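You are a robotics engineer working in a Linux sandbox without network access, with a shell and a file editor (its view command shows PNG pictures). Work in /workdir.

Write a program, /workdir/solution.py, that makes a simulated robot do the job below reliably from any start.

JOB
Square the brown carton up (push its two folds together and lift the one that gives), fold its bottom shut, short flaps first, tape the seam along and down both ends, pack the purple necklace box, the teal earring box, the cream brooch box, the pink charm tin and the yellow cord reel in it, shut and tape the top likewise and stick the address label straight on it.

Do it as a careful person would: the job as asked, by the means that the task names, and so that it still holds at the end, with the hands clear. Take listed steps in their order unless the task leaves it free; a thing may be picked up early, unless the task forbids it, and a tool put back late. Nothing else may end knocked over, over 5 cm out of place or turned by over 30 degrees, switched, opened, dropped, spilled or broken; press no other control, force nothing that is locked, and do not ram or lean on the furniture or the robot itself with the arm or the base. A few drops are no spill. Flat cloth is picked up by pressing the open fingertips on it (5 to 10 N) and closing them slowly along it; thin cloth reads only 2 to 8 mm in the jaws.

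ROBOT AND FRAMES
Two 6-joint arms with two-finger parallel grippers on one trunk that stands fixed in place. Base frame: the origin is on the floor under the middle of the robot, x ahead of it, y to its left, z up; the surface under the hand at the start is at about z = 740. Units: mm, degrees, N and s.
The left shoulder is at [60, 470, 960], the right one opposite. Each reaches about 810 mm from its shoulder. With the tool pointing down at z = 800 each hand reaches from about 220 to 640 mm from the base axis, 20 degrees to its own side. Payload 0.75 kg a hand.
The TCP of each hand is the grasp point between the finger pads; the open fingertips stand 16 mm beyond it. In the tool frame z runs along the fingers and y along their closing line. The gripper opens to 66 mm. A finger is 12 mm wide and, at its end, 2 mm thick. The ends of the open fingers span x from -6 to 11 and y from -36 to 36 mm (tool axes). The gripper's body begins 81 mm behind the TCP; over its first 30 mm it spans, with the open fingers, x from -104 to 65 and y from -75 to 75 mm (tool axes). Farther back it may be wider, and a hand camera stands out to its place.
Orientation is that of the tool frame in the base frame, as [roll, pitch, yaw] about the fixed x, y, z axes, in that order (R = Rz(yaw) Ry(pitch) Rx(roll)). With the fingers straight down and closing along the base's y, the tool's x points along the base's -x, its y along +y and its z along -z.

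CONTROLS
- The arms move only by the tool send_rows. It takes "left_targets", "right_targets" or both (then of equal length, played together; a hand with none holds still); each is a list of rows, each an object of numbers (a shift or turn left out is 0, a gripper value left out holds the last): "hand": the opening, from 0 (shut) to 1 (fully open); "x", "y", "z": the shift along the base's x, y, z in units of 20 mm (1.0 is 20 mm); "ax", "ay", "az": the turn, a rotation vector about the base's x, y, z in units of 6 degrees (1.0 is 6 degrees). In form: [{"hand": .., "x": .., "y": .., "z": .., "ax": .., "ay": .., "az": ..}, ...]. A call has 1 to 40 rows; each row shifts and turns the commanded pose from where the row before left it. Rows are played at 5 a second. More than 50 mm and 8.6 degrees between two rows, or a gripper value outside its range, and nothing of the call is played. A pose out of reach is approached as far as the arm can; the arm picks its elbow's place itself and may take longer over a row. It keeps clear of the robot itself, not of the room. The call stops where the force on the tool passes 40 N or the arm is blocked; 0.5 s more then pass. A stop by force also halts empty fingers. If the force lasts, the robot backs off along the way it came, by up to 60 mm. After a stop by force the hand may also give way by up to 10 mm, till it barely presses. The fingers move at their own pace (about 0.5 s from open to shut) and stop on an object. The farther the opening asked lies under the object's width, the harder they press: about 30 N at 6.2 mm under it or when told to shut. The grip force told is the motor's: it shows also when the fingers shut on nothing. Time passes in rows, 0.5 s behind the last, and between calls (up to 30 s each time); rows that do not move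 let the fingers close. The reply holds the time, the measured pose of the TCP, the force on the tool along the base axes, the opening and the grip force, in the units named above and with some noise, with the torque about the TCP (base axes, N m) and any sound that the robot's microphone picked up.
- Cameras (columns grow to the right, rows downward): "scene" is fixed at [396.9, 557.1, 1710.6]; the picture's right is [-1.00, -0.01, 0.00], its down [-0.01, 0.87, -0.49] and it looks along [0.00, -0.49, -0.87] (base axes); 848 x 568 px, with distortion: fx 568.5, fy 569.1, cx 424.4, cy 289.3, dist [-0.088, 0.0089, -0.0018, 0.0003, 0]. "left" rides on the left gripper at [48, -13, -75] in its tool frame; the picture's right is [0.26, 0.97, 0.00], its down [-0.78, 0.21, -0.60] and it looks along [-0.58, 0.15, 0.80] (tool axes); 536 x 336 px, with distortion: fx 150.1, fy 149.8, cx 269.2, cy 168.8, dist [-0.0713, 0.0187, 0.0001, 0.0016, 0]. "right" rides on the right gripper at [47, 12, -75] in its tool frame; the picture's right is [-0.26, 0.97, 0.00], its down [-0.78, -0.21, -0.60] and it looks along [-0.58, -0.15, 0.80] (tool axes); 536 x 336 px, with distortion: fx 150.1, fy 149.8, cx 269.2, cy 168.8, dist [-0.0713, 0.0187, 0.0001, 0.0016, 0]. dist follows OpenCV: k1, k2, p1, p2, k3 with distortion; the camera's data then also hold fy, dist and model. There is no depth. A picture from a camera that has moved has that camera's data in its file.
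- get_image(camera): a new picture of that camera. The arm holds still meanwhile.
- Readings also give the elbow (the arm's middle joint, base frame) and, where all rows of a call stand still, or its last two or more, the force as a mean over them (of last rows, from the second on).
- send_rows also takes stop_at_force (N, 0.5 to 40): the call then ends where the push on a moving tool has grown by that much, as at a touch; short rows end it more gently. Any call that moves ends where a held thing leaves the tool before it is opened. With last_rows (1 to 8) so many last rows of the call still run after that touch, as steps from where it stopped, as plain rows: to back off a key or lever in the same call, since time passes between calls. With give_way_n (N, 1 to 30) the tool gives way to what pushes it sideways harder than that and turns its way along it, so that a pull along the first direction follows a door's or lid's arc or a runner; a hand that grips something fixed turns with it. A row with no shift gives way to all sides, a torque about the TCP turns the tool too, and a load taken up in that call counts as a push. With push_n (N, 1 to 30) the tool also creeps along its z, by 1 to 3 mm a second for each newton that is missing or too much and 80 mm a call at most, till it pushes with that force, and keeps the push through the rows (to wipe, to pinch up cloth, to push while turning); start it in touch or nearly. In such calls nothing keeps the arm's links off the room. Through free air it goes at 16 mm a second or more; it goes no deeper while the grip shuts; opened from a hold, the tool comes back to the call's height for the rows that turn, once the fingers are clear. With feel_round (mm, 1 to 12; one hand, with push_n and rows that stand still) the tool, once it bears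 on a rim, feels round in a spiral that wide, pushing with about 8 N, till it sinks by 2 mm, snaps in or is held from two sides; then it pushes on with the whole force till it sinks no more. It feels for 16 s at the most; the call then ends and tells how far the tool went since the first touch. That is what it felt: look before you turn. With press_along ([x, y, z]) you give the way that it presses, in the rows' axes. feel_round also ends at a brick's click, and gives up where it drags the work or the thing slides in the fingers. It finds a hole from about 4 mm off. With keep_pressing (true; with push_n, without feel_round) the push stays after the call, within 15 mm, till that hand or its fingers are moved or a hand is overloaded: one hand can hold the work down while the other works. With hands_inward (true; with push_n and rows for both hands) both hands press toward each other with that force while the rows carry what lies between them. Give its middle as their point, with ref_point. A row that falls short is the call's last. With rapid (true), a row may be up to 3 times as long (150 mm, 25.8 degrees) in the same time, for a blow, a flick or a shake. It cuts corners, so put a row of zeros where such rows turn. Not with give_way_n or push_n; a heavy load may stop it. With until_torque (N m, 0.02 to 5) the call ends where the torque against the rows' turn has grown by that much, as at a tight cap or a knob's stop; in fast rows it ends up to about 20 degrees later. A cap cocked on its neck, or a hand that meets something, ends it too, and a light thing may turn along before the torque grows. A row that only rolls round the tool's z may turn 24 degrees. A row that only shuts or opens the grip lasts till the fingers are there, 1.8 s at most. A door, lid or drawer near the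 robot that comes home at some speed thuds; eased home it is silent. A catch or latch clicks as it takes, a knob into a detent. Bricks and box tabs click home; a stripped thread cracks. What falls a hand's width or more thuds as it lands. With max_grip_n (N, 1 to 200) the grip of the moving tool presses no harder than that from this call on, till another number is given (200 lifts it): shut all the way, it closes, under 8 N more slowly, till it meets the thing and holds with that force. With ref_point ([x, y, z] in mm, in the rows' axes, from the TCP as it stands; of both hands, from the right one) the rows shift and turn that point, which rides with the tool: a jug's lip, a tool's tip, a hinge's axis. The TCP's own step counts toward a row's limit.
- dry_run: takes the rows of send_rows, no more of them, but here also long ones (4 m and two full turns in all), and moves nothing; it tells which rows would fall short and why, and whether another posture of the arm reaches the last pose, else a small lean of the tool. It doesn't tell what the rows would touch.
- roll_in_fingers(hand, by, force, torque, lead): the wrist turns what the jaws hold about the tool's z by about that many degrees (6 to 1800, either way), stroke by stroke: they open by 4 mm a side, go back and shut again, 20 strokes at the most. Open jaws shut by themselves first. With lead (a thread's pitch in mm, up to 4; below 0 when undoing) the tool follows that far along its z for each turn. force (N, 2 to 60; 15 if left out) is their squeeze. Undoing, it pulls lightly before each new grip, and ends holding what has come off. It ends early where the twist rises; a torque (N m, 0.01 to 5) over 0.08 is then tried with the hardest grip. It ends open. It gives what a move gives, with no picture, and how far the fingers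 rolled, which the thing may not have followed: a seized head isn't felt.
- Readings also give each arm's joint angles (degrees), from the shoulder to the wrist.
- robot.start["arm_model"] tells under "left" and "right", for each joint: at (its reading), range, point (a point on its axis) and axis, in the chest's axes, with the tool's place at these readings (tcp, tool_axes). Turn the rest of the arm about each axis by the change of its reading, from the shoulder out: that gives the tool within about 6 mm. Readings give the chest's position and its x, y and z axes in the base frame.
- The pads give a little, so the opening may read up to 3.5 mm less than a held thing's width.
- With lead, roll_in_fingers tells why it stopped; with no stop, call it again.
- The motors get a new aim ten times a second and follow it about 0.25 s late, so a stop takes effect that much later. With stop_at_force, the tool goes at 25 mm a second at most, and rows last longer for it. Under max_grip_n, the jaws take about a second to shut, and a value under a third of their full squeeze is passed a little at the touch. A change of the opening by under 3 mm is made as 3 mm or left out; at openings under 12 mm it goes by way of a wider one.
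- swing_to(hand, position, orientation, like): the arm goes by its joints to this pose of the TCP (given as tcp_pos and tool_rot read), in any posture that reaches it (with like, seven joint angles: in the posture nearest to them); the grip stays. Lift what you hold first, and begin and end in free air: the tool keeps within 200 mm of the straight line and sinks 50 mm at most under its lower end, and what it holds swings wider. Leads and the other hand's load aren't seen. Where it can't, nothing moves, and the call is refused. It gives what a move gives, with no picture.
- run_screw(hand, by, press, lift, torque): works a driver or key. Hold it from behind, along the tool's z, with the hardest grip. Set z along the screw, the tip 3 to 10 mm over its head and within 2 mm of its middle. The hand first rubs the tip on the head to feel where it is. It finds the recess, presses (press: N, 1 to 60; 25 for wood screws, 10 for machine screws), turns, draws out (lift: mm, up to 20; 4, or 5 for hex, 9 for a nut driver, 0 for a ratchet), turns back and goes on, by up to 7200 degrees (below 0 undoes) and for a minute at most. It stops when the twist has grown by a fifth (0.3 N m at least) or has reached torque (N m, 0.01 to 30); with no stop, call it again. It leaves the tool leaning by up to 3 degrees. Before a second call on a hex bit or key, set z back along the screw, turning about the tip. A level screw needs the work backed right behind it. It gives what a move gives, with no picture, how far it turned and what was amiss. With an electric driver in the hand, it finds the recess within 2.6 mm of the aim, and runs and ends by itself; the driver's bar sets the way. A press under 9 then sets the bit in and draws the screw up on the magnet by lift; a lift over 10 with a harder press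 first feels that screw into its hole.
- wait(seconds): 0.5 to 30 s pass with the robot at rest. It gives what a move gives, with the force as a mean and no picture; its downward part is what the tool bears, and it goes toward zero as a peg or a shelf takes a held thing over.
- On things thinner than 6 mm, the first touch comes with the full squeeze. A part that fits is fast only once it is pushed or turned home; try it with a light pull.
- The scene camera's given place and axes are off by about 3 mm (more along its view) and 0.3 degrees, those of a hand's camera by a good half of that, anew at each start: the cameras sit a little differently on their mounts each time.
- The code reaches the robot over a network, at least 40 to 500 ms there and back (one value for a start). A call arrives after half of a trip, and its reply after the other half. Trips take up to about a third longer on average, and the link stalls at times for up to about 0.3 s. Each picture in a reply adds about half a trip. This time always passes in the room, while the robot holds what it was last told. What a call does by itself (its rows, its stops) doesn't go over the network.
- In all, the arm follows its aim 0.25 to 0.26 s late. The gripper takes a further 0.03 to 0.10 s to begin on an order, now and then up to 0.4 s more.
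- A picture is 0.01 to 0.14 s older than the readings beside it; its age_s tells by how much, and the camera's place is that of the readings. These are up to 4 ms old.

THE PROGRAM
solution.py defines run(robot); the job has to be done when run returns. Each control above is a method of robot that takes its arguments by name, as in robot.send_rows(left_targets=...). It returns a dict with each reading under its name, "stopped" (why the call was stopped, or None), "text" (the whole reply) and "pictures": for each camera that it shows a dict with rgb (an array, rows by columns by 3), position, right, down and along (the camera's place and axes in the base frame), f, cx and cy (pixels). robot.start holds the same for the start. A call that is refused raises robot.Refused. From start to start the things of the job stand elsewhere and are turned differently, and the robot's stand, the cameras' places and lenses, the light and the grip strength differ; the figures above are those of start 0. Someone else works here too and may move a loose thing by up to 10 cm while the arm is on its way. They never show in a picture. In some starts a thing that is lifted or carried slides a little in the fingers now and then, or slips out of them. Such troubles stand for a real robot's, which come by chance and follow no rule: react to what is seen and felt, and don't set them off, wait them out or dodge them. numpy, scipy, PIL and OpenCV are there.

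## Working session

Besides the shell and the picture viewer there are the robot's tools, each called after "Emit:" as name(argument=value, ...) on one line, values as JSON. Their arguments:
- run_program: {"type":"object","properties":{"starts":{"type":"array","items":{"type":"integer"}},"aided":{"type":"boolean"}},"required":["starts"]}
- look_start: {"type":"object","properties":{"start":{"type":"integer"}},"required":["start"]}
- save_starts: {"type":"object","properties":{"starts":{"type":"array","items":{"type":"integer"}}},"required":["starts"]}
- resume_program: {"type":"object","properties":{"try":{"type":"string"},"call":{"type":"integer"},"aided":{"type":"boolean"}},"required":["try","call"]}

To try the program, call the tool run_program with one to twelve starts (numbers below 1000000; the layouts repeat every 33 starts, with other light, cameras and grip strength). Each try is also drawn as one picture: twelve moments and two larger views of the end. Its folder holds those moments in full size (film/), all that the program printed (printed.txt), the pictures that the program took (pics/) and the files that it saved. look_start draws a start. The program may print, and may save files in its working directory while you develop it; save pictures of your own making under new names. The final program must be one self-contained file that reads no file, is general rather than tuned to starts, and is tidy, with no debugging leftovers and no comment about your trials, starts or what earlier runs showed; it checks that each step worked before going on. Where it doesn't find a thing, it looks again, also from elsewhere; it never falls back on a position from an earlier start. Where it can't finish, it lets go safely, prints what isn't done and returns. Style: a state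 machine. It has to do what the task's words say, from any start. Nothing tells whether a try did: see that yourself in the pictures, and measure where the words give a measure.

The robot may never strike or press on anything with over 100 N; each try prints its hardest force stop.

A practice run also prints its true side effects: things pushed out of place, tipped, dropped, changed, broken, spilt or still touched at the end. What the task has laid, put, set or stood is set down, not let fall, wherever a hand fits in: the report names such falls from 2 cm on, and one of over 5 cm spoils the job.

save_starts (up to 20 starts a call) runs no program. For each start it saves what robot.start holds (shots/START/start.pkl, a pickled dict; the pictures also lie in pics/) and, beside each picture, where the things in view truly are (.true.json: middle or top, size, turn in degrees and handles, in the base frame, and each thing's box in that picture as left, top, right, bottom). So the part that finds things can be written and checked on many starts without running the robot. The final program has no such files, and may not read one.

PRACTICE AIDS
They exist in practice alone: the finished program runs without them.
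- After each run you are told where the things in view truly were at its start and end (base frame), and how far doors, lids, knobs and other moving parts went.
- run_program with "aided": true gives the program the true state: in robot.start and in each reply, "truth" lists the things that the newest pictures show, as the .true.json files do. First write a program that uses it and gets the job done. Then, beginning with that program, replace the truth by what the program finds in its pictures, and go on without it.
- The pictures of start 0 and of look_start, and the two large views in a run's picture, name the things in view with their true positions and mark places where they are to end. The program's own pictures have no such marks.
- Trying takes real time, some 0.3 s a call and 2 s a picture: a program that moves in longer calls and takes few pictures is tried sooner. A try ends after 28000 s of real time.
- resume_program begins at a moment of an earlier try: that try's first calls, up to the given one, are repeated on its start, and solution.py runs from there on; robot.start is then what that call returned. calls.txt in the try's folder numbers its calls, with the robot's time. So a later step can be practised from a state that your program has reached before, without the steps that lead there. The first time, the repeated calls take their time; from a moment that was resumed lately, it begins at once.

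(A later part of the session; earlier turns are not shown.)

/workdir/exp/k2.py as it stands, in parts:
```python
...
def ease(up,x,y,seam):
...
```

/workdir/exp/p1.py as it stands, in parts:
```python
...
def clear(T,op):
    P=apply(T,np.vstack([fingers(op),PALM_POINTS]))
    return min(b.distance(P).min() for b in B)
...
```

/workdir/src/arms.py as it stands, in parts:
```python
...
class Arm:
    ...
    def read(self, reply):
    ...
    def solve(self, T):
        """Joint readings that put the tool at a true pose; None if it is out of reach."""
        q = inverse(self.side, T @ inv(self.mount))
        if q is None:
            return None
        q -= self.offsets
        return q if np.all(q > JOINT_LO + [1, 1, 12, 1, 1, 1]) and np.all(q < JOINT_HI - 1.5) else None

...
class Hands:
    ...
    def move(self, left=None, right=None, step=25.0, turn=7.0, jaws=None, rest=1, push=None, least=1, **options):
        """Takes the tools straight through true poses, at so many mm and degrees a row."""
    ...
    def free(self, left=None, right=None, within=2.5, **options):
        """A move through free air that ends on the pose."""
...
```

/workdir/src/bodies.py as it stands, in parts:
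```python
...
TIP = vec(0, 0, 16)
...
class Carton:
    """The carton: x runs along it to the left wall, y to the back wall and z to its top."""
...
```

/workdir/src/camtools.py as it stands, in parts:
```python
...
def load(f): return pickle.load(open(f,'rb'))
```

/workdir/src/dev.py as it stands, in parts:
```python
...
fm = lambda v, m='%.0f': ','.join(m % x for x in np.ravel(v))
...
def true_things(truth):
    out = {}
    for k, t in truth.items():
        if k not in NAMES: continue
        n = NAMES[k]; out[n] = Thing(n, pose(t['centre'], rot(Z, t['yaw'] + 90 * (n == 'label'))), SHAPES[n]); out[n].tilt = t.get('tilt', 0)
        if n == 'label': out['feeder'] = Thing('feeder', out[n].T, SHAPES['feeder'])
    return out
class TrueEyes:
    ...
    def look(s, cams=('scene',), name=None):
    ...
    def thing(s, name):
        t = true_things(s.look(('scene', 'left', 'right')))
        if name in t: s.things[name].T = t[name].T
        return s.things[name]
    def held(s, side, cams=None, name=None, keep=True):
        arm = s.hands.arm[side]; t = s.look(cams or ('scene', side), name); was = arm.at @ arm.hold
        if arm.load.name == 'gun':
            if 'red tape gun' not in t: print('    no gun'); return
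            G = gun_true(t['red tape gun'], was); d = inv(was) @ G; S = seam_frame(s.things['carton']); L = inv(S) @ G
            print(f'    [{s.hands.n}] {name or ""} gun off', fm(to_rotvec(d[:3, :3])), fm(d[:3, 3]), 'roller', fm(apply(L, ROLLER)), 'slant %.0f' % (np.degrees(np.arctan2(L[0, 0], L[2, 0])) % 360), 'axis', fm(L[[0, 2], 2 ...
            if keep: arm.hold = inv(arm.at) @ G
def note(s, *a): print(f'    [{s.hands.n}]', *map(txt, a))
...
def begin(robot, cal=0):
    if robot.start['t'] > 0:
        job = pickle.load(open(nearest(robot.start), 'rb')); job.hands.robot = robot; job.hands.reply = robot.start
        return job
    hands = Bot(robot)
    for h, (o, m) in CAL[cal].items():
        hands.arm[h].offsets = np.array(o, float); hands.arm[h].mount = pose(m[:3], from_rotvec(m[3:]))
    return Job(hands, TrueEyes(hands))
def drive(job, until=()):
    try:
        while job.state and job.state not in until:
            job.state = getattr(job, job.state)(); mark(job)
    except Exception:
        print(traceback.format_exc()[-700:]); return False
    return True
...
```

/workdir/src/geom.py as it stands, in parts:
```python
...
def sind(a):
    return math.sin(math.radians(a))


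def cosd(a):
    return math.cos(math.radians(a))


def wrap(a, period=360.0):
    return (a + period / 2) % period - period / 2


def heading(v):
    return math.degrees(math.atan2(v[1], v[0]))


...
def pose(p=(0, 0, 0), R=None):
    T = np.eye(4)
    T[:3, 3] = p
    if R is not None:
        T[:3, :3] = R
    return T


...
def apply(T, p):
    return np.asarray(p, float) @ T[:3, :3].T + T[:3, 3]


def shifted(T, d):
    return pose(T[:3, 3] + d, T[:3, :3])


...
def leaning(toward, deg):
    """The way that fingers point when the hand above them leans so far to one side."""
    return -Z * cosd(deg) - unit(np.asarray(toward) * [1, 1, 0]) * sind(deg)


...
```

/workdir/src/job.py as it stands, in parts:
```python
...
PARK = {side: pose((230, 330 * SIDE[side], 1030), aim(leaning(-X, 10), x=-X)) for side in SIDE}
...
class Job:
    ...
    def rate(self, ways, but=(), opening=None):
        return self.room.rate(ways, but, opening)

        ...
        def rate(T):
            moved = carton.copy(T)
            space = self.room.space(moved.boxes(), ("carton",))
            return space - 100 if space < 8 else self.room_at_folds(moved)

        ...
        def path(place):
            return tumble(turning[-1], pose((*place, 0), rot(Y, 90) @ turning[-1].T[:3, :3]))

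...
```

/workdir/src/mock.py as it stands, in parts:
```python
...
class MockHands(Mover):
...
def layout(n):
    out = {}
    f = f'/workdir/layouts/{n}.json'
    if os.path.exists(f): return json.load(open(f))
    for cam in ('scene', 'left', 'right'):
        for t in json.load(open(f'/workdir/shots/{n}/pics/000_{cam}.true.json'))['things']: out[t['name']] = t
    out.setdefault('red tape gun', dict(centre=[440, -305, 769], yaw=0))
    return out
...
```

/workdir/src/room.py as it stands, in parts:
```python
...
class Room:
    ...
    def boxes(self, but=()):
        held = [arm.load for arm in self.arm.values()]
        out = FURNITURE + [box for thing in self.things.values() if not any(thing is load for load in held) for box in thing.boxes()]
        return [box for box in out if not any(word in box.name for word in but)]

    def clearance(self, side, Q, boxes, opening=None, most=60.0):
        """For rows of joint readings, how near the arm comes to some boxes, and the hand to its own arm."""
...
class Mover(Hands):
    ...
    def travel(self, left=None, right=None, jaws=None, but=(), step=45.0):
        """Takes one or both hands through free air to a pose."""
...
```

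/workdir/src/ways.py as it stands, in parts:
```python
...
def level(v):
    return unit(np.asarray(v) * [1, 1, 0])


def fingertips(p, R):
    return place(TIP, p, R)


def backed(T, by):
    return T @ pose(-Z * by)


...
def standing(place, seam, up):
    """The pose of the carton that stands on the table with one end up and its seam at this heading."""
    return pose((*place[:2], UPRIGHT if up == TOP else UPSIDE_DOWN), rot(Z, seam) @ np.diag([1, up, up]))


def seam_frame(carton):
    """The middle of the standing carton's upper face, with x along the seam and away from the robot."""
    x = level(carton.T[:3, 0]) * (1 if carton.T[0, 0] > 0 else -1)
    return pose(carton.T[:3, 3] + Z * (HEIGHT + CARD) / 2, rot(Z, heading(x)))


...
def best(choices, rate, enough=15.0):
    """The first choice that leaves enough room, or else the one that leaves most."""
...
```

View /workdir/start0/pics/000_scene.png

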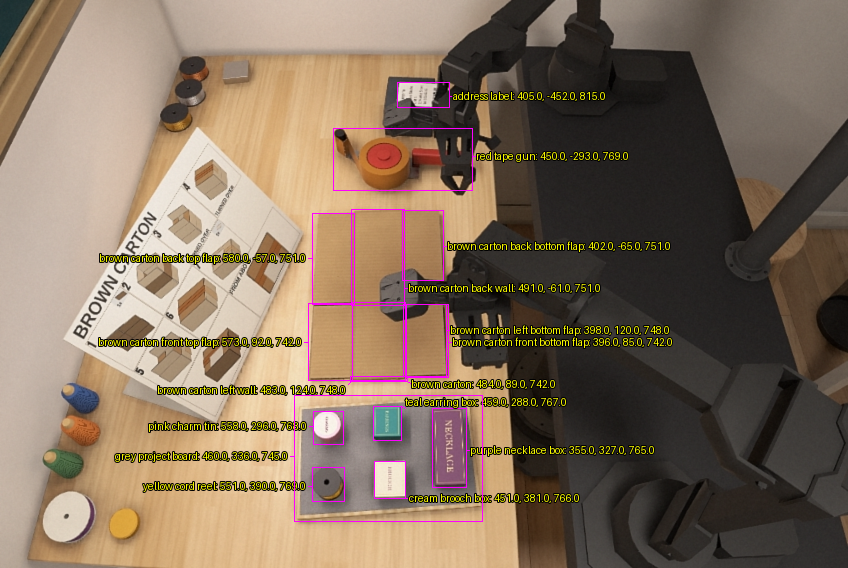

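```bash
cd /workdir; python3 mont.py m 3 1.2 runs/050_start0/pre_r.png runs/050_start0/in_r.png runs/050_start0/grip_r.png runs/050_start0/p1_r.png runs/050_start0/p2_r.png runs/050_start0/p3_r.png; cat mont.py
```

```text
#!/usr/bin/env python3
"""mont.py out cols scale file[:x0,y0,x1,y1] ..."""
import sys, cv2, numpy as np, os
out, cols, sc = sys.argv[1], int(sys.argv[2]), float(sys.argv[3])
ims=[]
for f in sys.argv[4:]:
    crop=None
    if ':' in f: f,c=f.split(':'); crop=list(map(int,c.split(',')))
    im=cv2.imread(f)
    if im is None: print('missing',f); continue
    if crop: im=im[crop[1]:crop[3],crop[0]:crop[2]]
    im=cv2.resize(im,None,fx=sc,fy=sc,interpolation=cv2.INTER_CUBIC if sc>=1 else cv2.INTER_AREA)
    cv2.putText(im,os.path.basename(f)[:-4],(4,14),0,0.5,(0,255,255),1)
    ims.append(im)
h=max(i.shape[0] for i in ims); w=max(i.shape[1] for i in ims)
rows=(len(ims)+cols-1)//cols
W=np.zeros((rows*h,cols*w,3),np.uint8)
for k,im in enumerate(ims): W[(k//cols)*h:(k//cols)*h+im.shape[0],(k%cols)*w:(k%cols)*w+im.shape[1]]=im
cv2.imwrite('/workdir/v/'+out+'.png',W)
```

View /workdir/v/m.png

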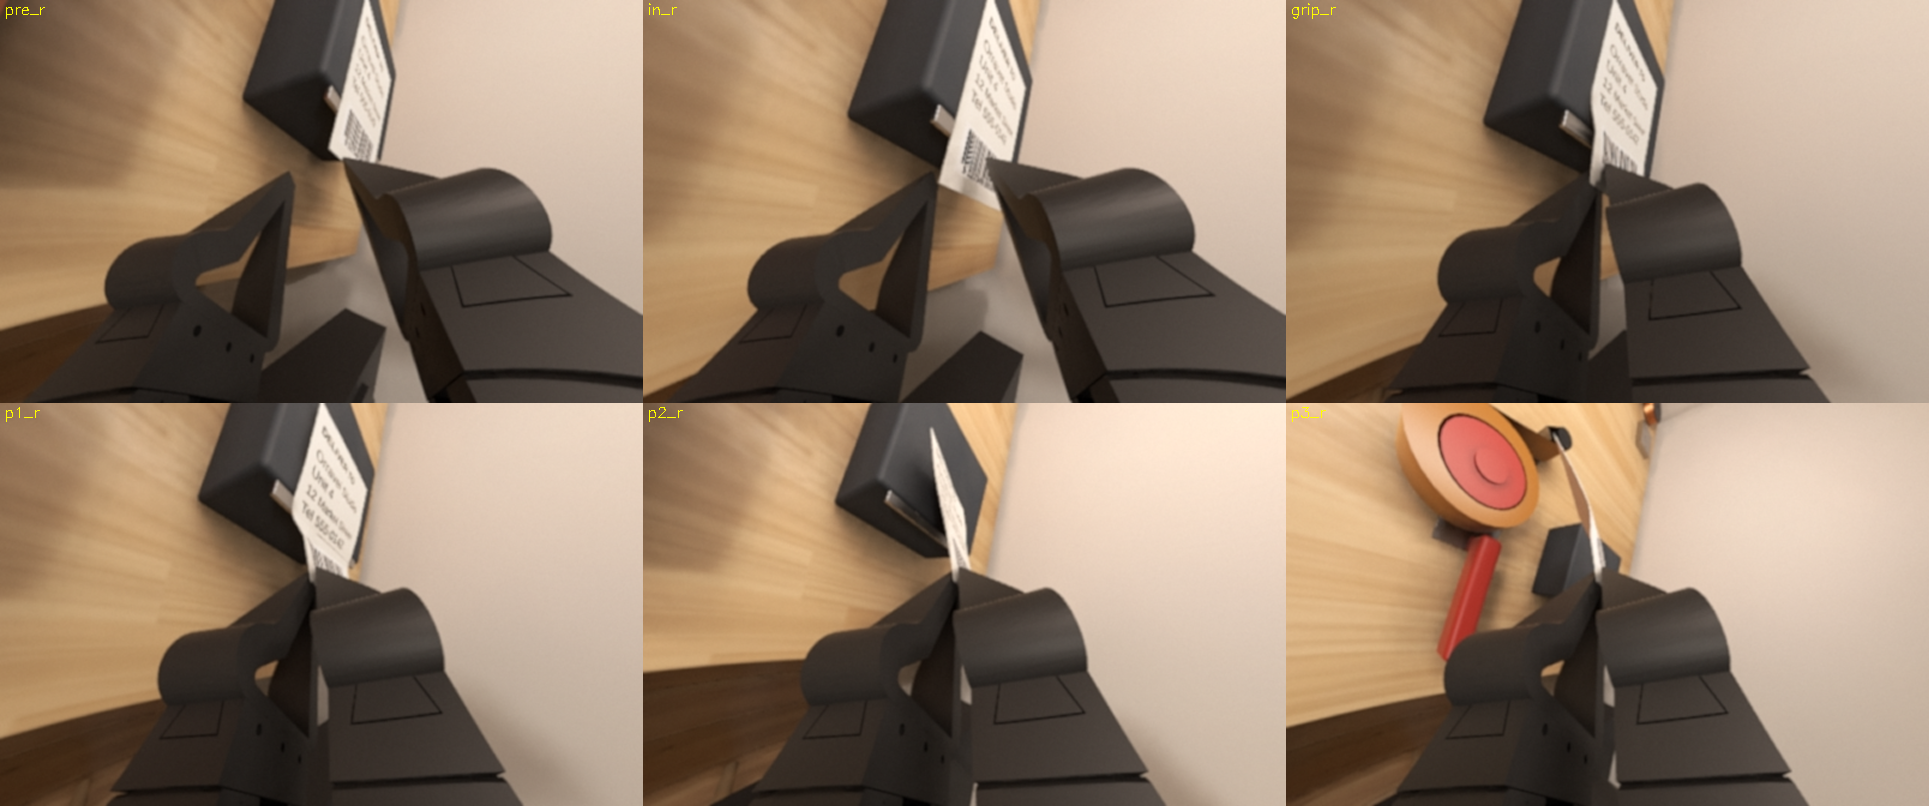

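```bash
cd /workdir/src; cat > ../exp/l2.py <<'E'
import sys; sys.path.insert(0,'/workdir/src')
from mock import *
for n in range(33):
    t=layout(n); print(n, {k[:9]:(t[k]['centre'], t[k]['yaw']) for k in ('address label','label feeder','red tape gun') if k in t})
E
python3 ../exp/l2.py; cd ..; python3 mont.py m 2 3 runs/084_start0/0402s.png:160,130,460,400 runs/084_start0/0403l.png:120,0,420,270
```

```text
0 {'address l': ([405.0, -452.0, 815.0], -93.0), 'red tape ': ([450.0, -293.0, 769.0], -3.0)}
1 {'address l': ([353.0, -465.0, 815.0], -112.0), 'red tape ': ([440, -305, 769], 0)}
2 {'address l': ([331.0, -503.0, 815.0], -92.0), 'red tape ': ([440, -305, 769], 0)}
3 {'address l': ([367.0, -423.0, 815.0], -120.0), 'red tape ': ([440, -305, 769], 0)}
4 {'address l': ([404.0, -510.0, 815.0], -90.0), 'red tape ': ([440, -305, 769], 0)}
5 {'address l': ([342.0, -514.0, 815.0], -65.0), 'red tape ': ([440, -305, 769], 0)}
6 {'address l': ([314.0, -462.0, 815.0], -95.0), 'red tape ': ([440, -305, 769], 0)}
7 {'address l': ([376.0, -467.0, 815.0], -104.0), 'red tape ': ([425.0, -317.0, 769.0], -1.0)}
8 {'address l': ([447.0, -462.0, 815.0], -76.0), 'red tape ': ([440, -305, 769], 0)}
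9 {'address l': ([428.0, -488.0, 815.0], -55.0), 'red tape ': ([440, -305, 769], 0)}
10 {'address l': ([354.0, -460.0, 815.0], -90.0), 'red tape ': ([440, -305, 769], 0)}
11 {'address l': ([454.0, -429.0, 815.0], -89.0), 'red tape ': ([440, -305, 769], 0)}
12 {'address l': ([379.0, -427.0, 815.0], -111.0), 'red tape ': ([440, -305, 769], 0)}
13 {'address l': ([393.0, -562.0, 815.0], -56.0), 'red tape ': ([440, -305, 769], 0)}
14 {'address l': ([397.0, -435.0, 815.0], -82.0), 'red tape ': ([440, -305, 769], 0)}
15 {'address l': ([405.0, -442.0, 815.0], -76.0), 'red tape ': ([440, -305, 769], 0)}
16 {'address l': ([335.0, -466.0, 815.0], -108.0), 'red tape ': ([440, -305, 769], 0)}
17 {'address l': ([406.0, -486.0, 815.0], -120.0), 'red tape ': ([440, -305, 769], 0)}
18 {'address l': ([328.0, -414.0, 815.0], -80.0), 'red tape ': ([440, -305, 769], 0)}
19 {'address l': ([335.0, -468.0, 815.0], -112.0), 'red tape ': ([440, -305, 769], 0)}
20 {'address l': ([393.0, -484.0, 815.0], -63.0), 'red tape ': ([440, -305, 769], 0)}
21 {'address l': ([354.0, -460.0, 815.0], -90.0), 'red tape ': ([440, -305, 769], 0)}
22 {'address l': ([347.0, -483.0, 815.0], -103.0), 'red tape ': ([440, -305, 769], 0)}
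23 {'address l': ([354.0, -460.0, 815.0], -90.0), 'red tape ': ([440, -305, 769], 0)}
24 {'address l': ([421.0, -523.0, 815.0], -120.0), 'red tape ': ([440, -305, 769], 0)}
25 {'address l': ([364.0, -470.0, 815.0], -109.0), 'red tape ': ([440, -305, 769], 0)}
26 {'address l': ([410.0, -505.0, 815.0], -100.0), 'red tape ': ([440, -305, 769], 0)}
27 {'address l': ([410.0, -547.0, 815.0], -84.0), 'red tape ': ([440, -305, 769], 0)}
28 {'address l': ([475.0, -485.0, 815.0], -66.0), 'red tape ': ([440, -305, 769], 0)}
29 {'address l': ([414.0, -463.0, 815.0], -105.0), 'red tape ': ([457.0, -287.0, 769.0], 2.0)}
30 {'address l': ([356.0, -415.0, 815.0], -117.0), 'red tape ': ([440, -305, 769], 0)}
31 {'address l': ([333.0, -454.0, 815.0], -79.0), 'red tape ': ([440, -305, 769], 0)}
32 {'address l': ([361.0, -402.0, 815.0], -92.0), 'red tape ': ([440, -305, 769], 0)}
```

View /workdir/v/m.png

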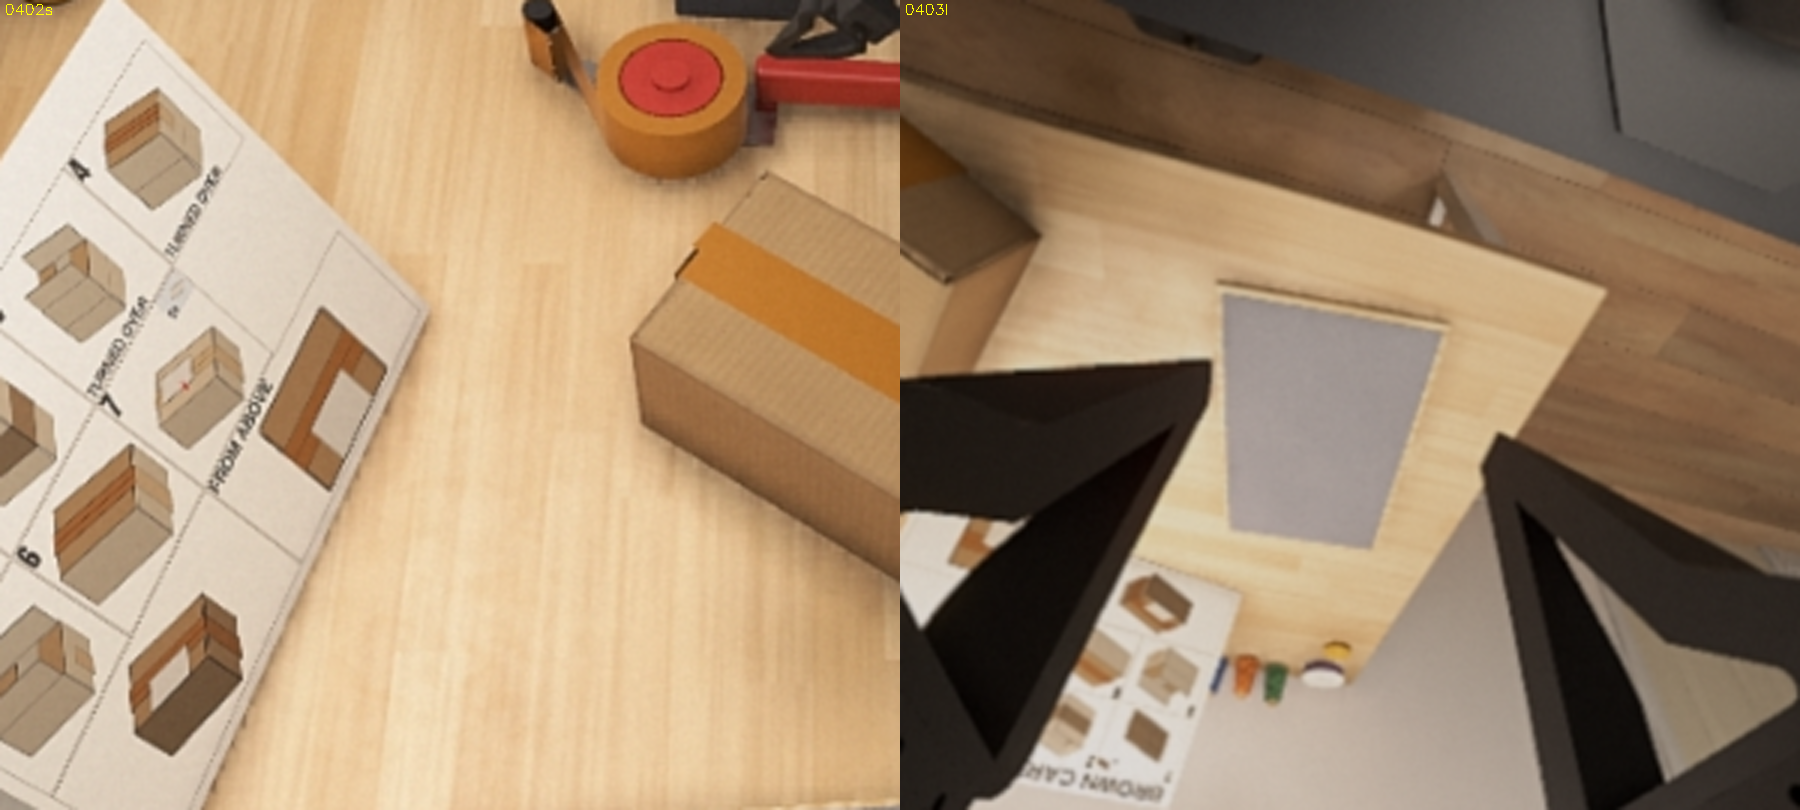

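```bash
cd /workdir/src; cat > ../exp/l2.py <<'E'
import sys; sys.path.insert(0,'/workdir/src')
from mock import *
def pinch(pitch, hd, sx):
    return fingertips((-42, -0.45*hd, 0), rot(Y, pitch) @ rot(Z, hd) @ aim(X, x=Y*sx))
hands = MockHands(pickle.load(open(f'/workdir/shots/0/start.pkl', 'rb'))); room=hands.room
carton=Carton(standing(WORK,SEAM,TOP),90); carton.flaps={k:90. for k in carton.flaps}
ch=[(p,h,s) for p in (30,45,60) for h in (0,-25,-45,-60,25,45,60) for s in (1,-1)]
ok={c:[] for c in ch}
for n in range(33):
    room.things.clear(); room.things.update(true_things(layout(n))); room.things['carton']=carton
    L=room.things['label'].T
    for c in ch:
        G=L@pinch(*c); pre=shifted(G,-level(G[:3,2])*30)
        ok[c].append(min(room.rate({'right':[shifted(pre,Z*50),pre,G,shifted(G,L[:3,:3]@vec(-20,0,15))]},('label','feeder'),26), room.rate({'right':[pre,G]},opening=26,boxes=room.things['feeder'].boxes())+4))
S=seam_frame(carton)
for c in ch:
    o=np.array(ok[c]); lay=[]
    for turn in (0,180):
        for side in (1,-1):
            L=S@pose((0,33*side,3),rot(Z,turn))
            lay.append(room.rate({'right':[shifted(L@pinch(*c),Z*90),L@pinch(*c)]},('label','carton'),0))
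    print(c,(o>4).sum(),''.join('#' if v>4 else '.' for v in o),np.round(lay))
E
python3 ../exp/l2.py
```

```text
(30, 0, 1) 7 ........#........#..#...#..###... [-1000.     6. -1000.    11.]
(30, 0, -1) 7 ........##.......#......#..###... [-1000.    10. -1000.    11.]
(30, -25, 1) 10 #..##...##.##...........#.#..#... [-1000. -1000.    18.    27.]
(30, -25, -1) 11 #..##...##.##...........#.#..##.. [-1000. -1000.    18.    27.]
(30, -45, 1) 12 #..##...#...#.##.........####.#.. [-1000. -1000.    27.    33.]
(30, -45, -1) 11 #..##...#...#.##...#.......##.#.. [-1000. -1000.    27.    33.]
(30, -60, 1) 4 ....#.................#....##.... [-1000. -1000.    29.    34.]
(30, -60, -1) 0 ................................. [-1000. -1000.    29.    34.]
(30, 25, 1) 6 #.......#..#..##..........#...... [   16.    -7. -1000. -1000.]
(30, 25, -1) 7 #...#...#..#..##..........#...... [   18.    -5. -1000. -1000.]
(30, 45, 1) 5 #..........#..#.........#....#... [   14.   -15. -1000. -1000.]
(30, 45, -1) 5 #..........#..#.........#....#... [   14.   -15. -1000. -1000.]
(30, 60, 1) 1 ................................# [   12.   -15. -1000. -1000.]
(30, 60, -1) 0 ................................. [    9.   -17. -1000. -1000.]
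(45, 0, 1) 13 #...#...##.#...#.#..#...#.####... [   -6.    15. -1000.    16.]
(45, 0, -1) 15 #..##...##.##..#.#..#...#.####... [   -6.    22. -1000.    16.]
(45, -25, 1) 19 ##.##..###.##.##.#......#######.. [-1000. -1000.    25.    34.]
(45, -25, -1) 19 ##.##..###.##.##.#......#######.. [-1000. -1000.    24.    33.]
(45, -45, 1) 22 ##.##..###.##.####.#..#.#######.. [-1000. -1000.    33.    40.]
(45, -45, -1) 22 ##.##..###.##.####.#..#.#######.. [-1000. -1000.    33.    40.]
(45, -60, 1) 14 ...##...##..#.###..#..#....##.#.# [-1000. -1000.    34.    39.]
(45, -60, -1) 6 .........#..#..##.............#.# [-1000. -1000.    34.    39.]
(45, 25, 1) 8 #.......#..#..##........#.#..#... [   23.    11. -1000. -1000.]
(45, 25, -1) 9 #...#...#..#..##........#.#..#... [   28.    15. -1000. -1000.]
(45, 45, 1) 6 #..........#..#..#......#....#... [   18.    -0. -1000. -1000.]
(45, 45, -1) 6 #..........#..#..#......#....#... [   20.    -0. -1000. -1000.]
(45, 60, 1) 2 .................#..............# [   18.   -11. -1000. -1000.]
(45, 60, -1) 2 .................#..............# [   17.   -10. -1000. -1000.]
(60, 0, 1) 7 ...#.#...#..........#......##.#.. [   -4.     9. -1000.    20.]
(60, 0, -1) 13 .#.#.#.#....#...##.#....##...##.# [   -4.    27. -1000.    13.]
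(60, -25, 1) 3 ...#.........#................#.. [-1000. -1000.    31.    40.]
(60, -25, -1) 27 ##.##..##.########.############.# [-1000. -1000.    20.    28.]
(60, -45, 1) 0 ................................. [-1000. -1000.    27.    30.]
(60, -45, -1) 27 ##.##..######.####.############.# [-1000. -1000.    27.    30.]
(60, -60, 1) 0 ................................. [-1000. -1000.    25.    29.]
(60, -60, -1) 15 ##......###...###..###.#.#....#.# [-1000. -1000.    25.    29.]
(60, 25, 1) 17 #......##.###.##.##..#.##.#..#.## [   17.    24. -1000. -1000.]
(60, 25, -1) 0 ................................. [   33.    36. -1000. -1000.]
(60, 45, 1) 8 #......#...#..#..##..........#..# [   23.    11. -1000. -1000.]
(60, 45, -1) 0 ................................. [   23.    17. -1000. -1000.]
(60, 60, 1) 3 ............#....#..............# [   20.    -1. -1000. -1000.]
(60, 60, -1) 0 ................................. [   20.     2. -1000. -1000.]
```

```bash
cd /workdir/src; cat > ../exp/l3.py <<'E'
import sys; sys.path.insert(0,'/workdir/src')
from mock import *
def pinch(pitch, hd, sx):
    return fingertips((-42, -0.45*hd, 0), rot(Y, pitch) @ rot(Z, hd) @ aim(X, x=Y*sx))
hands = MockHands(pickle.load(open(f'/workdir/shots/0/start.pkl', 'rb'))); room=hands.room; A=hands.arm['right']
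carton=Carton(standing(WORK,SEAM,TOP),90); carton.flaps={k:90. for k in carton.flaps}
ch=[(p,h,s) for p in (40,50,60,70) for h in (0,-15,-25,-35,-45,-55,-65,25,45,55) for s in (1,-1)]
for n in (2,5,6,10,13,18,19,20,31,16,32):
    room.things.clear(); room.things.update(true_things(layout(n))); room.things['carton']=carton
    L=room.things['label'].T; out=[]
    for c in ch:
        G=L@pinch(*c); pre=shifted(G,-L[:3,0]*22); way=[shifted(pre,Z*40),pre,G,shifted(G,L[:3,:3]@vec(-20,0,15))]
        Q=[A.solve(T) for T in way]
        if any(q is None for q in Q): continue
        Q=np.array(Q)
        r=(room.ease('right',Q),room.clearance('right',Q,[],26).min(),room.clearance('right',Q,room.boxes(('label','feeder')),26).min(),room.clearance('right',Q[1:3],room.things['feeder'].boxes(),26).min()+4)
        out.append((round(min(r)),c,np.round(r).astype(int).tolist(),Q[1].round().astype(int).tolist()))
    out.sort(key=lambda o:(-min(o[0],5),o[1][0]))
    print(n,L[:2,3],round(heading(L[:3,0])))
    for o in out[:4]: print('    ',*o)
E
python3 ../exp/l3.py
```

```text
2 [ 331. -503.] -2
     7 (70, 0, 1) [7, 20, 20, 8] [-12, -18, 163, 13, 16, 68]
     7 (70, 0, -1) [7, 20, 20, 8] [-12, -18, 163, 13, 16, -112]
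     6 (70, -15, 1) [13, 20, 20, 6] [14, -14, 162, -51, 26, 154]
     7 (70, -15, -1) [13, 20, 20, 7] [14, -14, 162, -51, 26, -26]
5 [ 342. -514.] 25
     10 (60, 0, 1) [18, 60, 17, 10] [-43, -6, 157, 61, 32, -32]
     6 (60, 0, -1) [6, 20, 20, 10] [-43, -6, 157, 61, 32, 148]
     8 (70, 0, 1) [19, 60, 25, 8] [-33, -8, 154, 37, 29, 0]
     5 (70, -25, 1) [5, 7, 7, 5] [-3, -15, 167, -97, 13, 160]
6 [ 314. -462.] -5
     7 (70, -15, -1) [14, 12, 12, 7] [33, -13, 161, -46, 35, -10]
     7 (70, -25, -1) [19, 28, 17, 7] [43, -4, 156, -46, 45, 0]
     5 (70, -35, -1) [25, 41, 5, 6] [48, 5, 150, -44, 55, 5]
     2 (70, -15, 1) [2, 7, 7, 6] [33, -13, 161, -46, 35, 170]
10 [ 354. -460.] 0
     10 (60, -15, -1) [12, 30, 12, 10] [30, -9, 163, -77, 29, 15]
     9 (60, -25, -1) [17, 40, 11, 9] [40, -1, 158, -69, 41, 18]
     9 (60, -35, -1) [23, 57, 11, 9] [47, 8, 152, -61, 52, 19]
     8 (60, -45, -1) [30, 60, 11, 8] [50, 16, 145, -56, 61, 19]
13 [ 393. -562.] 34
     13 (40, -15, -1) [22, 52, 15, 13] [-56, 13, 153, 98, 48, 96]
     5 (40, -25, -1) [14, 49, 5, 13] [-52, 13, 160, 121, 51, 77]
     5 (40, -35, 1) [8, 15, 5, 11] [-44, 18, 167, 145, 62, -119]
     12 (50, -15, -1) [23, 58, 24, 12] [-48, 6, 152, 93, 36, 107]
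18 [ 328. -414.] 10
     9 (60, -15, -1) [9, 10, 10, 10] [44, -12, 166, -75, 30, 16]
     5 (60, 45, 1) [25, 44, 5, 8] [-41, 14, 150, 56, 60, -23]
     6 (60, 55, 1) [31, 57, 6, 8] [-43, 23, 143, 51, 68, -23]
     6 (70, 0, 1) [6, 22, 22, 8] [14, -18, 163, -5, 15, 98]
19 [ 335. -468.] -22
     10 (40, -45, -1) [39, 60, 10, 12] [53, 28, 134, -47, 75, 44]
     8 (40, -55, 1) [29, 60, 8, 9] [51, 34, 126, -42, 83, -139]
     5 (50, -35, 1) [20, 45, 5, 8] [51, 17, 141, -49, 64, -145]
     8 (50, -35, -1) [34, 60, 8, 11] [51, 17, 141, -49, 64, 35]
20 [ 393. -484.] 27
     14 (40, 0, 1) [17, 60, 18, 14] [-43, 9, 158, 99, 47, -73]
     13 (40, 0, -1) [17, 41, 13, 14] [-43, 9, 158, 99, 47, 107]
     12 (50, 0, 1) [20, 60, 35, 12] [-35, 2, 155, 89, 35, -53]
     12 (50, 0, -1) [20, 54, 32, 12] [-35, 2, 155, 89, 35, 127]
31 [ 333. -454.] 11
     7 (60, 25, 1) [18, 37, 7, 9] [-41, 0, 157, 60, 46, -20]
     8 (60, 45, 1) [32, 60, 8, 8] [-47, 17, 143, 49, 64, -20]
     5 (60, 45, -1) [5, 47, 9, 5] [-47, 17, 143, 49, 64, 160]
     7 (70, 0, 1) [7, 20, 20, 8] [-4, -18, 163, 19, 16, 58]
16 [ 335. -466.] -18
     8 (40, -55, 1) [29, 60, 8, 9] [53, 33, 129, -44, 81, -138]
     8 (40, -55, -1) [34, 60, 8, 12] [53, 33, 129, -44, 81, 42]
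     8 (50, -45, -1) [39, 60, 8, 10] [51, 23, 136, -45, 71, 32]
     7 (50, -55, 1) [18, 60, 13, 7] [50, 30, 128, -41, 80, -150]
32 [ 361. -402.] -2
     5 (50, -35, 1) [16, 54, 5, 8] [59, 16, 143, -58, 60, -147]
     6 (50, -35, -1) [32, 60, 6, 11] [59, 16, 143, -58, 60, 33]
     6 (50, -45, 1) [15, 60, 6, 7] [60, 24, 135, -52, 69, -150]
     6 (50, -45, -1) [40, 60, 6, 10] [60, 24, 135, -52, 69, 30]
```

```bash
cd /workdir/src; cat >> ways.py <<'E'


def pinch(pitch, slant, sign):
    """The fingertips on the free end of the label, in its frame: they bend it up by pitch and come at it aslant."""
    return fingertips((-42, -0.4 * slant, 0), rot(Y, pitch) @ rot(Z, slant) @ aim(X, x=Y * sign))
E
cat >> job.py <<'E'

    # ------------------------------------------------------------ labelling

    def fetch_label(self):
        """Pinches the end of the label that stands out from the feeder, and peels it off."""
        hands, label = self.hands, self.eyes.thing("label")

        def way(choice):
            grip = label.T @ pinch(*choice)
            return [backed(grip, 45), grip, shifted(grip, label.T[:3, :3] @ vec(-8, 0, 20)), shifted(grip, Z * 90)]

        choices = [(pitch, slant, sign) for pitch in self.pitches for slant in (-25, -35, -15, -45, 0, -55, 25, 45) for sign in (-1, 1)]
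        self.pinched, room = best(choices, lambda choice: self.rate({"right": way(choice)}, ("label",), 46), 6)
        self.note(self.pinched, room)
        near, grip, *away = way(self.pinched)
        hands.travel(right=near, jaws={"right": 46})
        hands.free(right=backed(grip, 25), step=10)
        hands.move(right=grip, step=6)
        self.eyes.label()
        hands.grip(right=0, rest=6)
        self.eyes.label()
        hands.move(right=away, step=6)
        self.eyes.label()
        return "lay_label"

    def lay_label(self):
        """Lets the label's hanging end touch the carton and lays the rest out from there."""
        hands, seam = self.hands, seam_frame(self.carton)
        _, slant, sign = self.pinched

        def way(place):
            return [place @ shifted(pinch(40, slant, sign), vec(99 - 99 * cosd(a), 0, 99 * sind(a) + 3)) for a in (70, 55, 45, 35, 25, 15, 5)]

        places = [seam @ pose(Y * 32 * side, rot(Z, turn)) for turn in (180, 0) for side in (-1, 1)]
        self.place, room = best(places, lambda place: self.rate({"right": way(place)}, ("label",), 0), 4)
        self.note(inv(seam) @ self.place, room)
        poses = way(self.place)
        hands.travel(right=shifted(poses[0], Z * 20), step=25, but=("label",))
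        for T in poses:
            hands.free(right=T, step=6)
            self.eyes.label(self.place)
        return "stick_label"
E
python3 - <<'E'
import re
s=open('/workdir/src/dev.py').read()
s=s.replace("    def held(s, side","""    def label(s, place=None, cams=('scene', 'right')):
        t = s.look(cams).get('address label'); a = s.hands.arm['right']
        if not t: print('    no label'); return
        F = inv(s.things['label'].T if place is None else place)
        print(f'    [{s.hands.n}] label', fm(apply(F, t['centre'])), 'yaw %.0f' % wrap(t['yaw'] + 90 + heading(F[:3, 0])), 'tilt', t['tilt'], 'z', fm(np.array(t['foot_top_z']) + F[2, 3]), 'tip', fm(apply(F @ a.at, TIP)), 'j', a.jaws, {k: v for k, v in t.items() if k not in ('name', 'box', 'centre', 'yaw', 'tilt', 'foot_top_z', 'size')})
    def held(s, side""")
open('/workdir/src/dev.py','w').write(s)
E
cat > ../solution.py <<'E'
import sys; sys.path[:0]=['/workdir/src','/workdir/exp']
from dev import *
def run(robot):
    j=begin(robot); j.pitches=(45,); drive(j,('stick_label',))
E
```

```text
(no output)
```

Emit:
resume_program(try="084_start0", call=405, aided=true)

```text
start 0: the program ran to its end; ended at 939 s after 41 calls; force stops 0; side effects: order label is still touched; picture: runs/085_start0/film.png
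truly, at the start (base frame, mm): brown carton middle [484.0, 89.0, 742.0], turned -87.0 degrees; purple necklace box middle [355.0, 327.0, 765.0], turned 92.0 degrees; teal earring box middle [459.0, 288.0, 767.0], turned 92.0 degrees; cream brooch box middle [451.0, 381.0, 766.0], turned 92.0 degrees; pink charm tin middle [558.0, 296.0, 768.0], turned 95.0 degrees; yellow cord reel middle [551.0, 390.0, 769.0], turned 95.0 degrees; address label middle [405.0, -452.0, 815.0], turned -93.0 degrees; brown carton back bottom flap middle [402.0, -65.0, 751.0], turned to 0.0 degrees (shut 90.0, open 0.0); brown carton back wall middle [491.0, -61.0, 751.0], turned to 178.0 degrees (shut 90.0, open 0.0); brown carton front bottom flap middle [396.0, 85.0, 742.0], turned to 0.0 degrees (shut 90.0, open 0.0); brown carton left bottom flap middle [398.0, 120.0, 748.0], turned to 0.0 degrees (shut 90.0, open 0.0); brown carton back top flap middle [580.0, -57.0, 751.0], turned to 0.0 degrees (shut 90.0, open 0.0); brown carton left wall middle [483.0, 124.0, 748.0], turned to 2.0 degrees (shut 90.0, open 0.0); red tape gun middle [450.0, -293.0, 769.0], turned -3.0 degrees; grey project board middle [460.0, 336.0, 745.0], turned 95.0 degrees; brown carton front top flap middle [573.0, 92.0, 742.0], turned to 0.0 degrees (shut 90.0, open 0.0)
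truly, at the end (base frame, mm): brown carton middle [325.0, -95.0, 792.0], turned 145.0 degrees; address label middle [338.0, -62.0, 856.0], turned 56.0 degrees; brown carton front top flap middle [347.0, -64.0, 843.0], turned to 90.3 degrees (shut 90.0, open 0.0); brown carton left top flap middle [426.0, -74.0, 836.0], turned to 94.4 degrees (shut 90.0, open 0.0); brown carton back top flap middle [386.0, 3.0, 843.0], turned to 90.4 degrees (shut 90.0, open 0.0); brown carton left wall middle [459.0, -94.0, 792.0], turned to 87.4 degrees (shut 90.0, open 0.0); brown carton right top flap middle [307.0, 13.0, 836.0], turned to 94.9 degrees (shut 90.0, open 0.0); brown carton back wall middle [408.0, 34.0, 792.0], turned to 92.6 degrees (shut 90.0, open 0.0); brown carton right wall middle [275.0, 34.0, 792.0], turned to 87.4 degrees (shut 90.0, open 0.0); red tape gun middle [451.0, -293.0, 769.0], turned -4.0 degrees; label feeder middle [431.0, -453.0, 777.0], turned -93.0 degrees; grey project board middle [460.0, 336.0, 745.0], turned 95.0 degrees; carton leaflet middle [798.0, 58.0, 873.0], turned -105.0 degrees
truly, parts that move: brown carton back bottom flap turns from 90 (shut) to 0 (open) degrees: 0 at the start, 0 to 0 on the way, 0 at the end; brown carton back wall turns from 90 (shut) to 0 (open) degrees: 178 at the start, 92.6 to 178 on the way, 92.6 at the end; brown carton front bottom flap turns from 90 (shut) to 0 (open) degrees: 0 at the start, 0 to 0 on the way, 0 at the end; brown carton left bottom flap turns from 90 (shut) to 0 (open) degrees: 0 at the start, 0 to 0 on the way, 0 at the end; brown carton back top flap turns from 90 (shut) to 0 (open) degrees: 0 at the start, 0 to 90.4 on the way, 90.4 at the end; brown carton left wall turns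 from 90 (shut) to 0 (open) degrees: 2 at the start, 2 to 87.4 on the way, 87.4 at the end; brown carton front top flap turns from 90 (shut) to 0 (open) degrees: 0 at the start, 0 to 90.4 on the way, 90.3 at the end; brown carton left top flap turns from 90 (shut) to 0 (open) degrees: 94.5 at the start, 94.4 to 94.5 on the way, 94.4 at the end
    [408] (45, -25, -1) 15.1
    [413] label 0,0,0 yaw 0 tilt 0 z -1,1 tip -40,10,-2 j 45.9 {}
    [416] label 1,0,2 yaw 0 tilt 0 z 0,4 tip -39,9,-1 j 11.6 {}
    [419] label -17,-1,54 yaw 0 tilt 55 z 9,100 tip -39,10,90 j 0.3 {}
[420] t=908 lay_label
    [420] -1.0,-0.0,0.0,0.0,0.0,-1.0,0.0,-32.0,0.0,0.0,1.0,0.0,0.0,0.0,0.0,1.0 9.2
    [425] label 57,11,62 yaw 0 tilt 51 z 19,105 tip 23,11,95 j 0.3 {}
    [428] label 35,9,51 yaw 0 tilt 51 z 8,94 tip 1,9,85 j 0.3 {}
    [431] label 24,9,41 yaw 0 tilt 48 z 0,82 tip -12,9,73 j 0.3 {}
    [434] label 18,9,34 yaw 0 tilt 38 z 0,69 tip -24,10,60 j 0.3 {}
    [437] label 14,9,27 yaw 0 tilt 28 z 0,54 tip -32,10,45 j 0.3 {}
    [440] label 10,9,18 yaw 0 tilt 17 z 0,37 tip -39,9,28 j 0.3 {}
    [445] label 8,8,11 yaw 0 tilt 0 z -1,23 tip -42,9,15 j 0.3 {}
[446] t=939 stick_label
```

```bash
cd /workdir; ls runs/085_start0/*.png | tr '\n' ' '; python3 mont.py m 3 1.1 runs/085_start0/0413r.png runs/085_start0/0419r.png runs/085_start0/0428r.png runs/085_start0/0445r.png runs/085_start0/0427s.png:250,120,650,420 runs/085_start0/0444s.png:250,120,650,420
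```

```text
runs/085_start0/0406s.png runs/085_start0/0407l.png runs/085_start0/0408r.png runs/085_start0/0412s.png runs/085_start0/0413r.png runs/085_start0/0415s.png runs/085_start0/0416r.png runs/085_start0/0418s.png runs/085_start0/0419r.png runs/085_start0/0424s.png runs/085_start0/0425r.png runs/085_start0/0427s.png runs/085_start0/0428r.png runs/085_start0/0430s.png runs/085_start0/0431r.png runs/085_start0/0433s.png runs/085_start0/0434r.png runs/085_start0/0436s.png runs/085_start0/0437r.png runs/085_start0/0439s.png runs/085_start0/0440r.png runs/085_start0/0444s.png runs/085_start0/0445r.png runs/085_start0/film.png 
```

View /workdir/v/m.png

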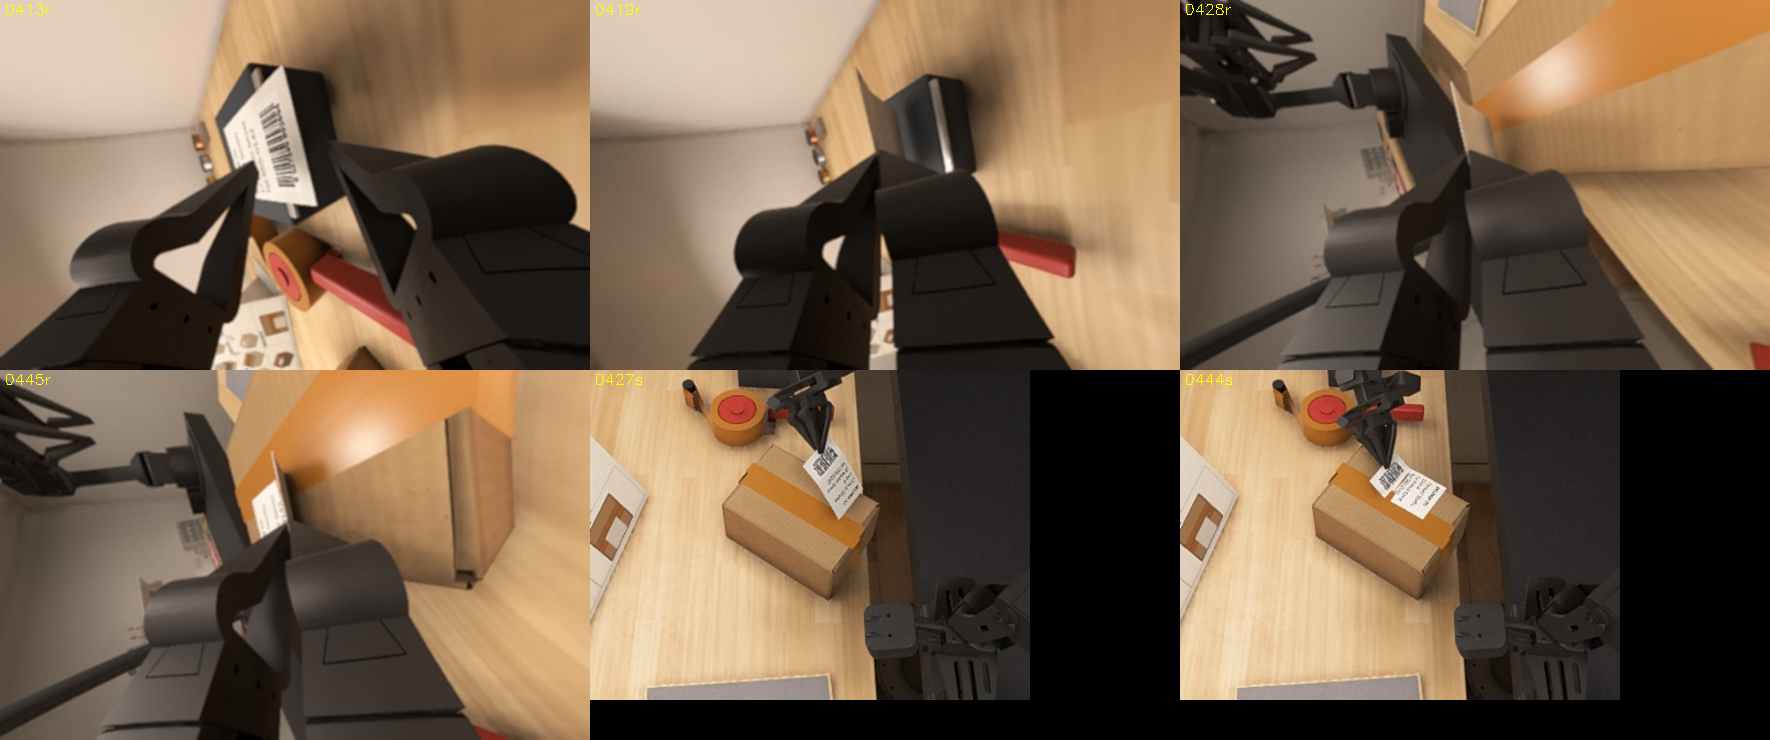

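```bash
cd /workdir/src; cat >> job.py <<'E'

    def stick_label(self):
        """The left hand pins the label while the right one lets go, and then smooths it down from end to end."""
        hands, place = self.hands, self.place

        def on(along, choice, up=0.0):
            toward, lean, sign = choice
            return place @ fingertips((along, 0, up), aim(leaning(rot(Z, toward) @ X, lean), x=X * sign))

        choice, room = best([(toward, lean, sign) for toward in (0, 180) for lean in (22, 15) for sign in (1, -1)],
                            lambda choice: self.rate({"left": [on(25, choice, 50), on(52, choice), on(-52, choice)]}, ("carton", "label"), 36), 6)
        self.note(choice, room)
        hands.travel(left=on(25, choice, 40), jaws={"left": 36}, but=("label",))
        hands.free(left=on(25, choice, 12), step=10)
        hands.move(left=on(25, choice), step=4, rest=0)
        hands.move(push={"left": -Z * 10}, least=4)
        self.eyes.label(place)
        hands.move(right=shifted(self.arm["right"].goal, Z * 5), jaws={"right": 16}, rest=4)
        self.eyes.label(place)
        hands.move(right=[shifted(self.arm["right"].goal, place[:3, :3] @ d) for d in (vec(-20, 0, 0), vec(-45, 0, 8), vec(-60, 0, 50))], step=4)
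        self.eyes.label(place)
        hands.travel(right=PARK["right"], but=("label",))
        hands.move(left=on(-52, choice), step=4)
        self.eyes.label(place, ('scene', 'left'))
        hands.move(left=[on(-52, choice, 15), on(15, choice, 15), on(15, choice)], push={"left": 0 * Z}, step=10, rest=0)
        hands.move(push={"left": -Z * 10}, least=3, rest=0)
        hands.move(left=on(52, choice), step=4)
        hands.move(left=on(52, choice, 50), push={"left": 0 * Z}, step=10)
        self.eyes.label(place, ('scene', 'left'))
        self.eyes.carton()
        return "finish"
E
cat > ../solution.py <<'E'
import sys; sys.path[:0]=['/workdir/src','/workdir/exp']
from dev import *
def run(robot):
    j=begin(robot); drive(j,('finish',))
E
```

```text
(no output)
```

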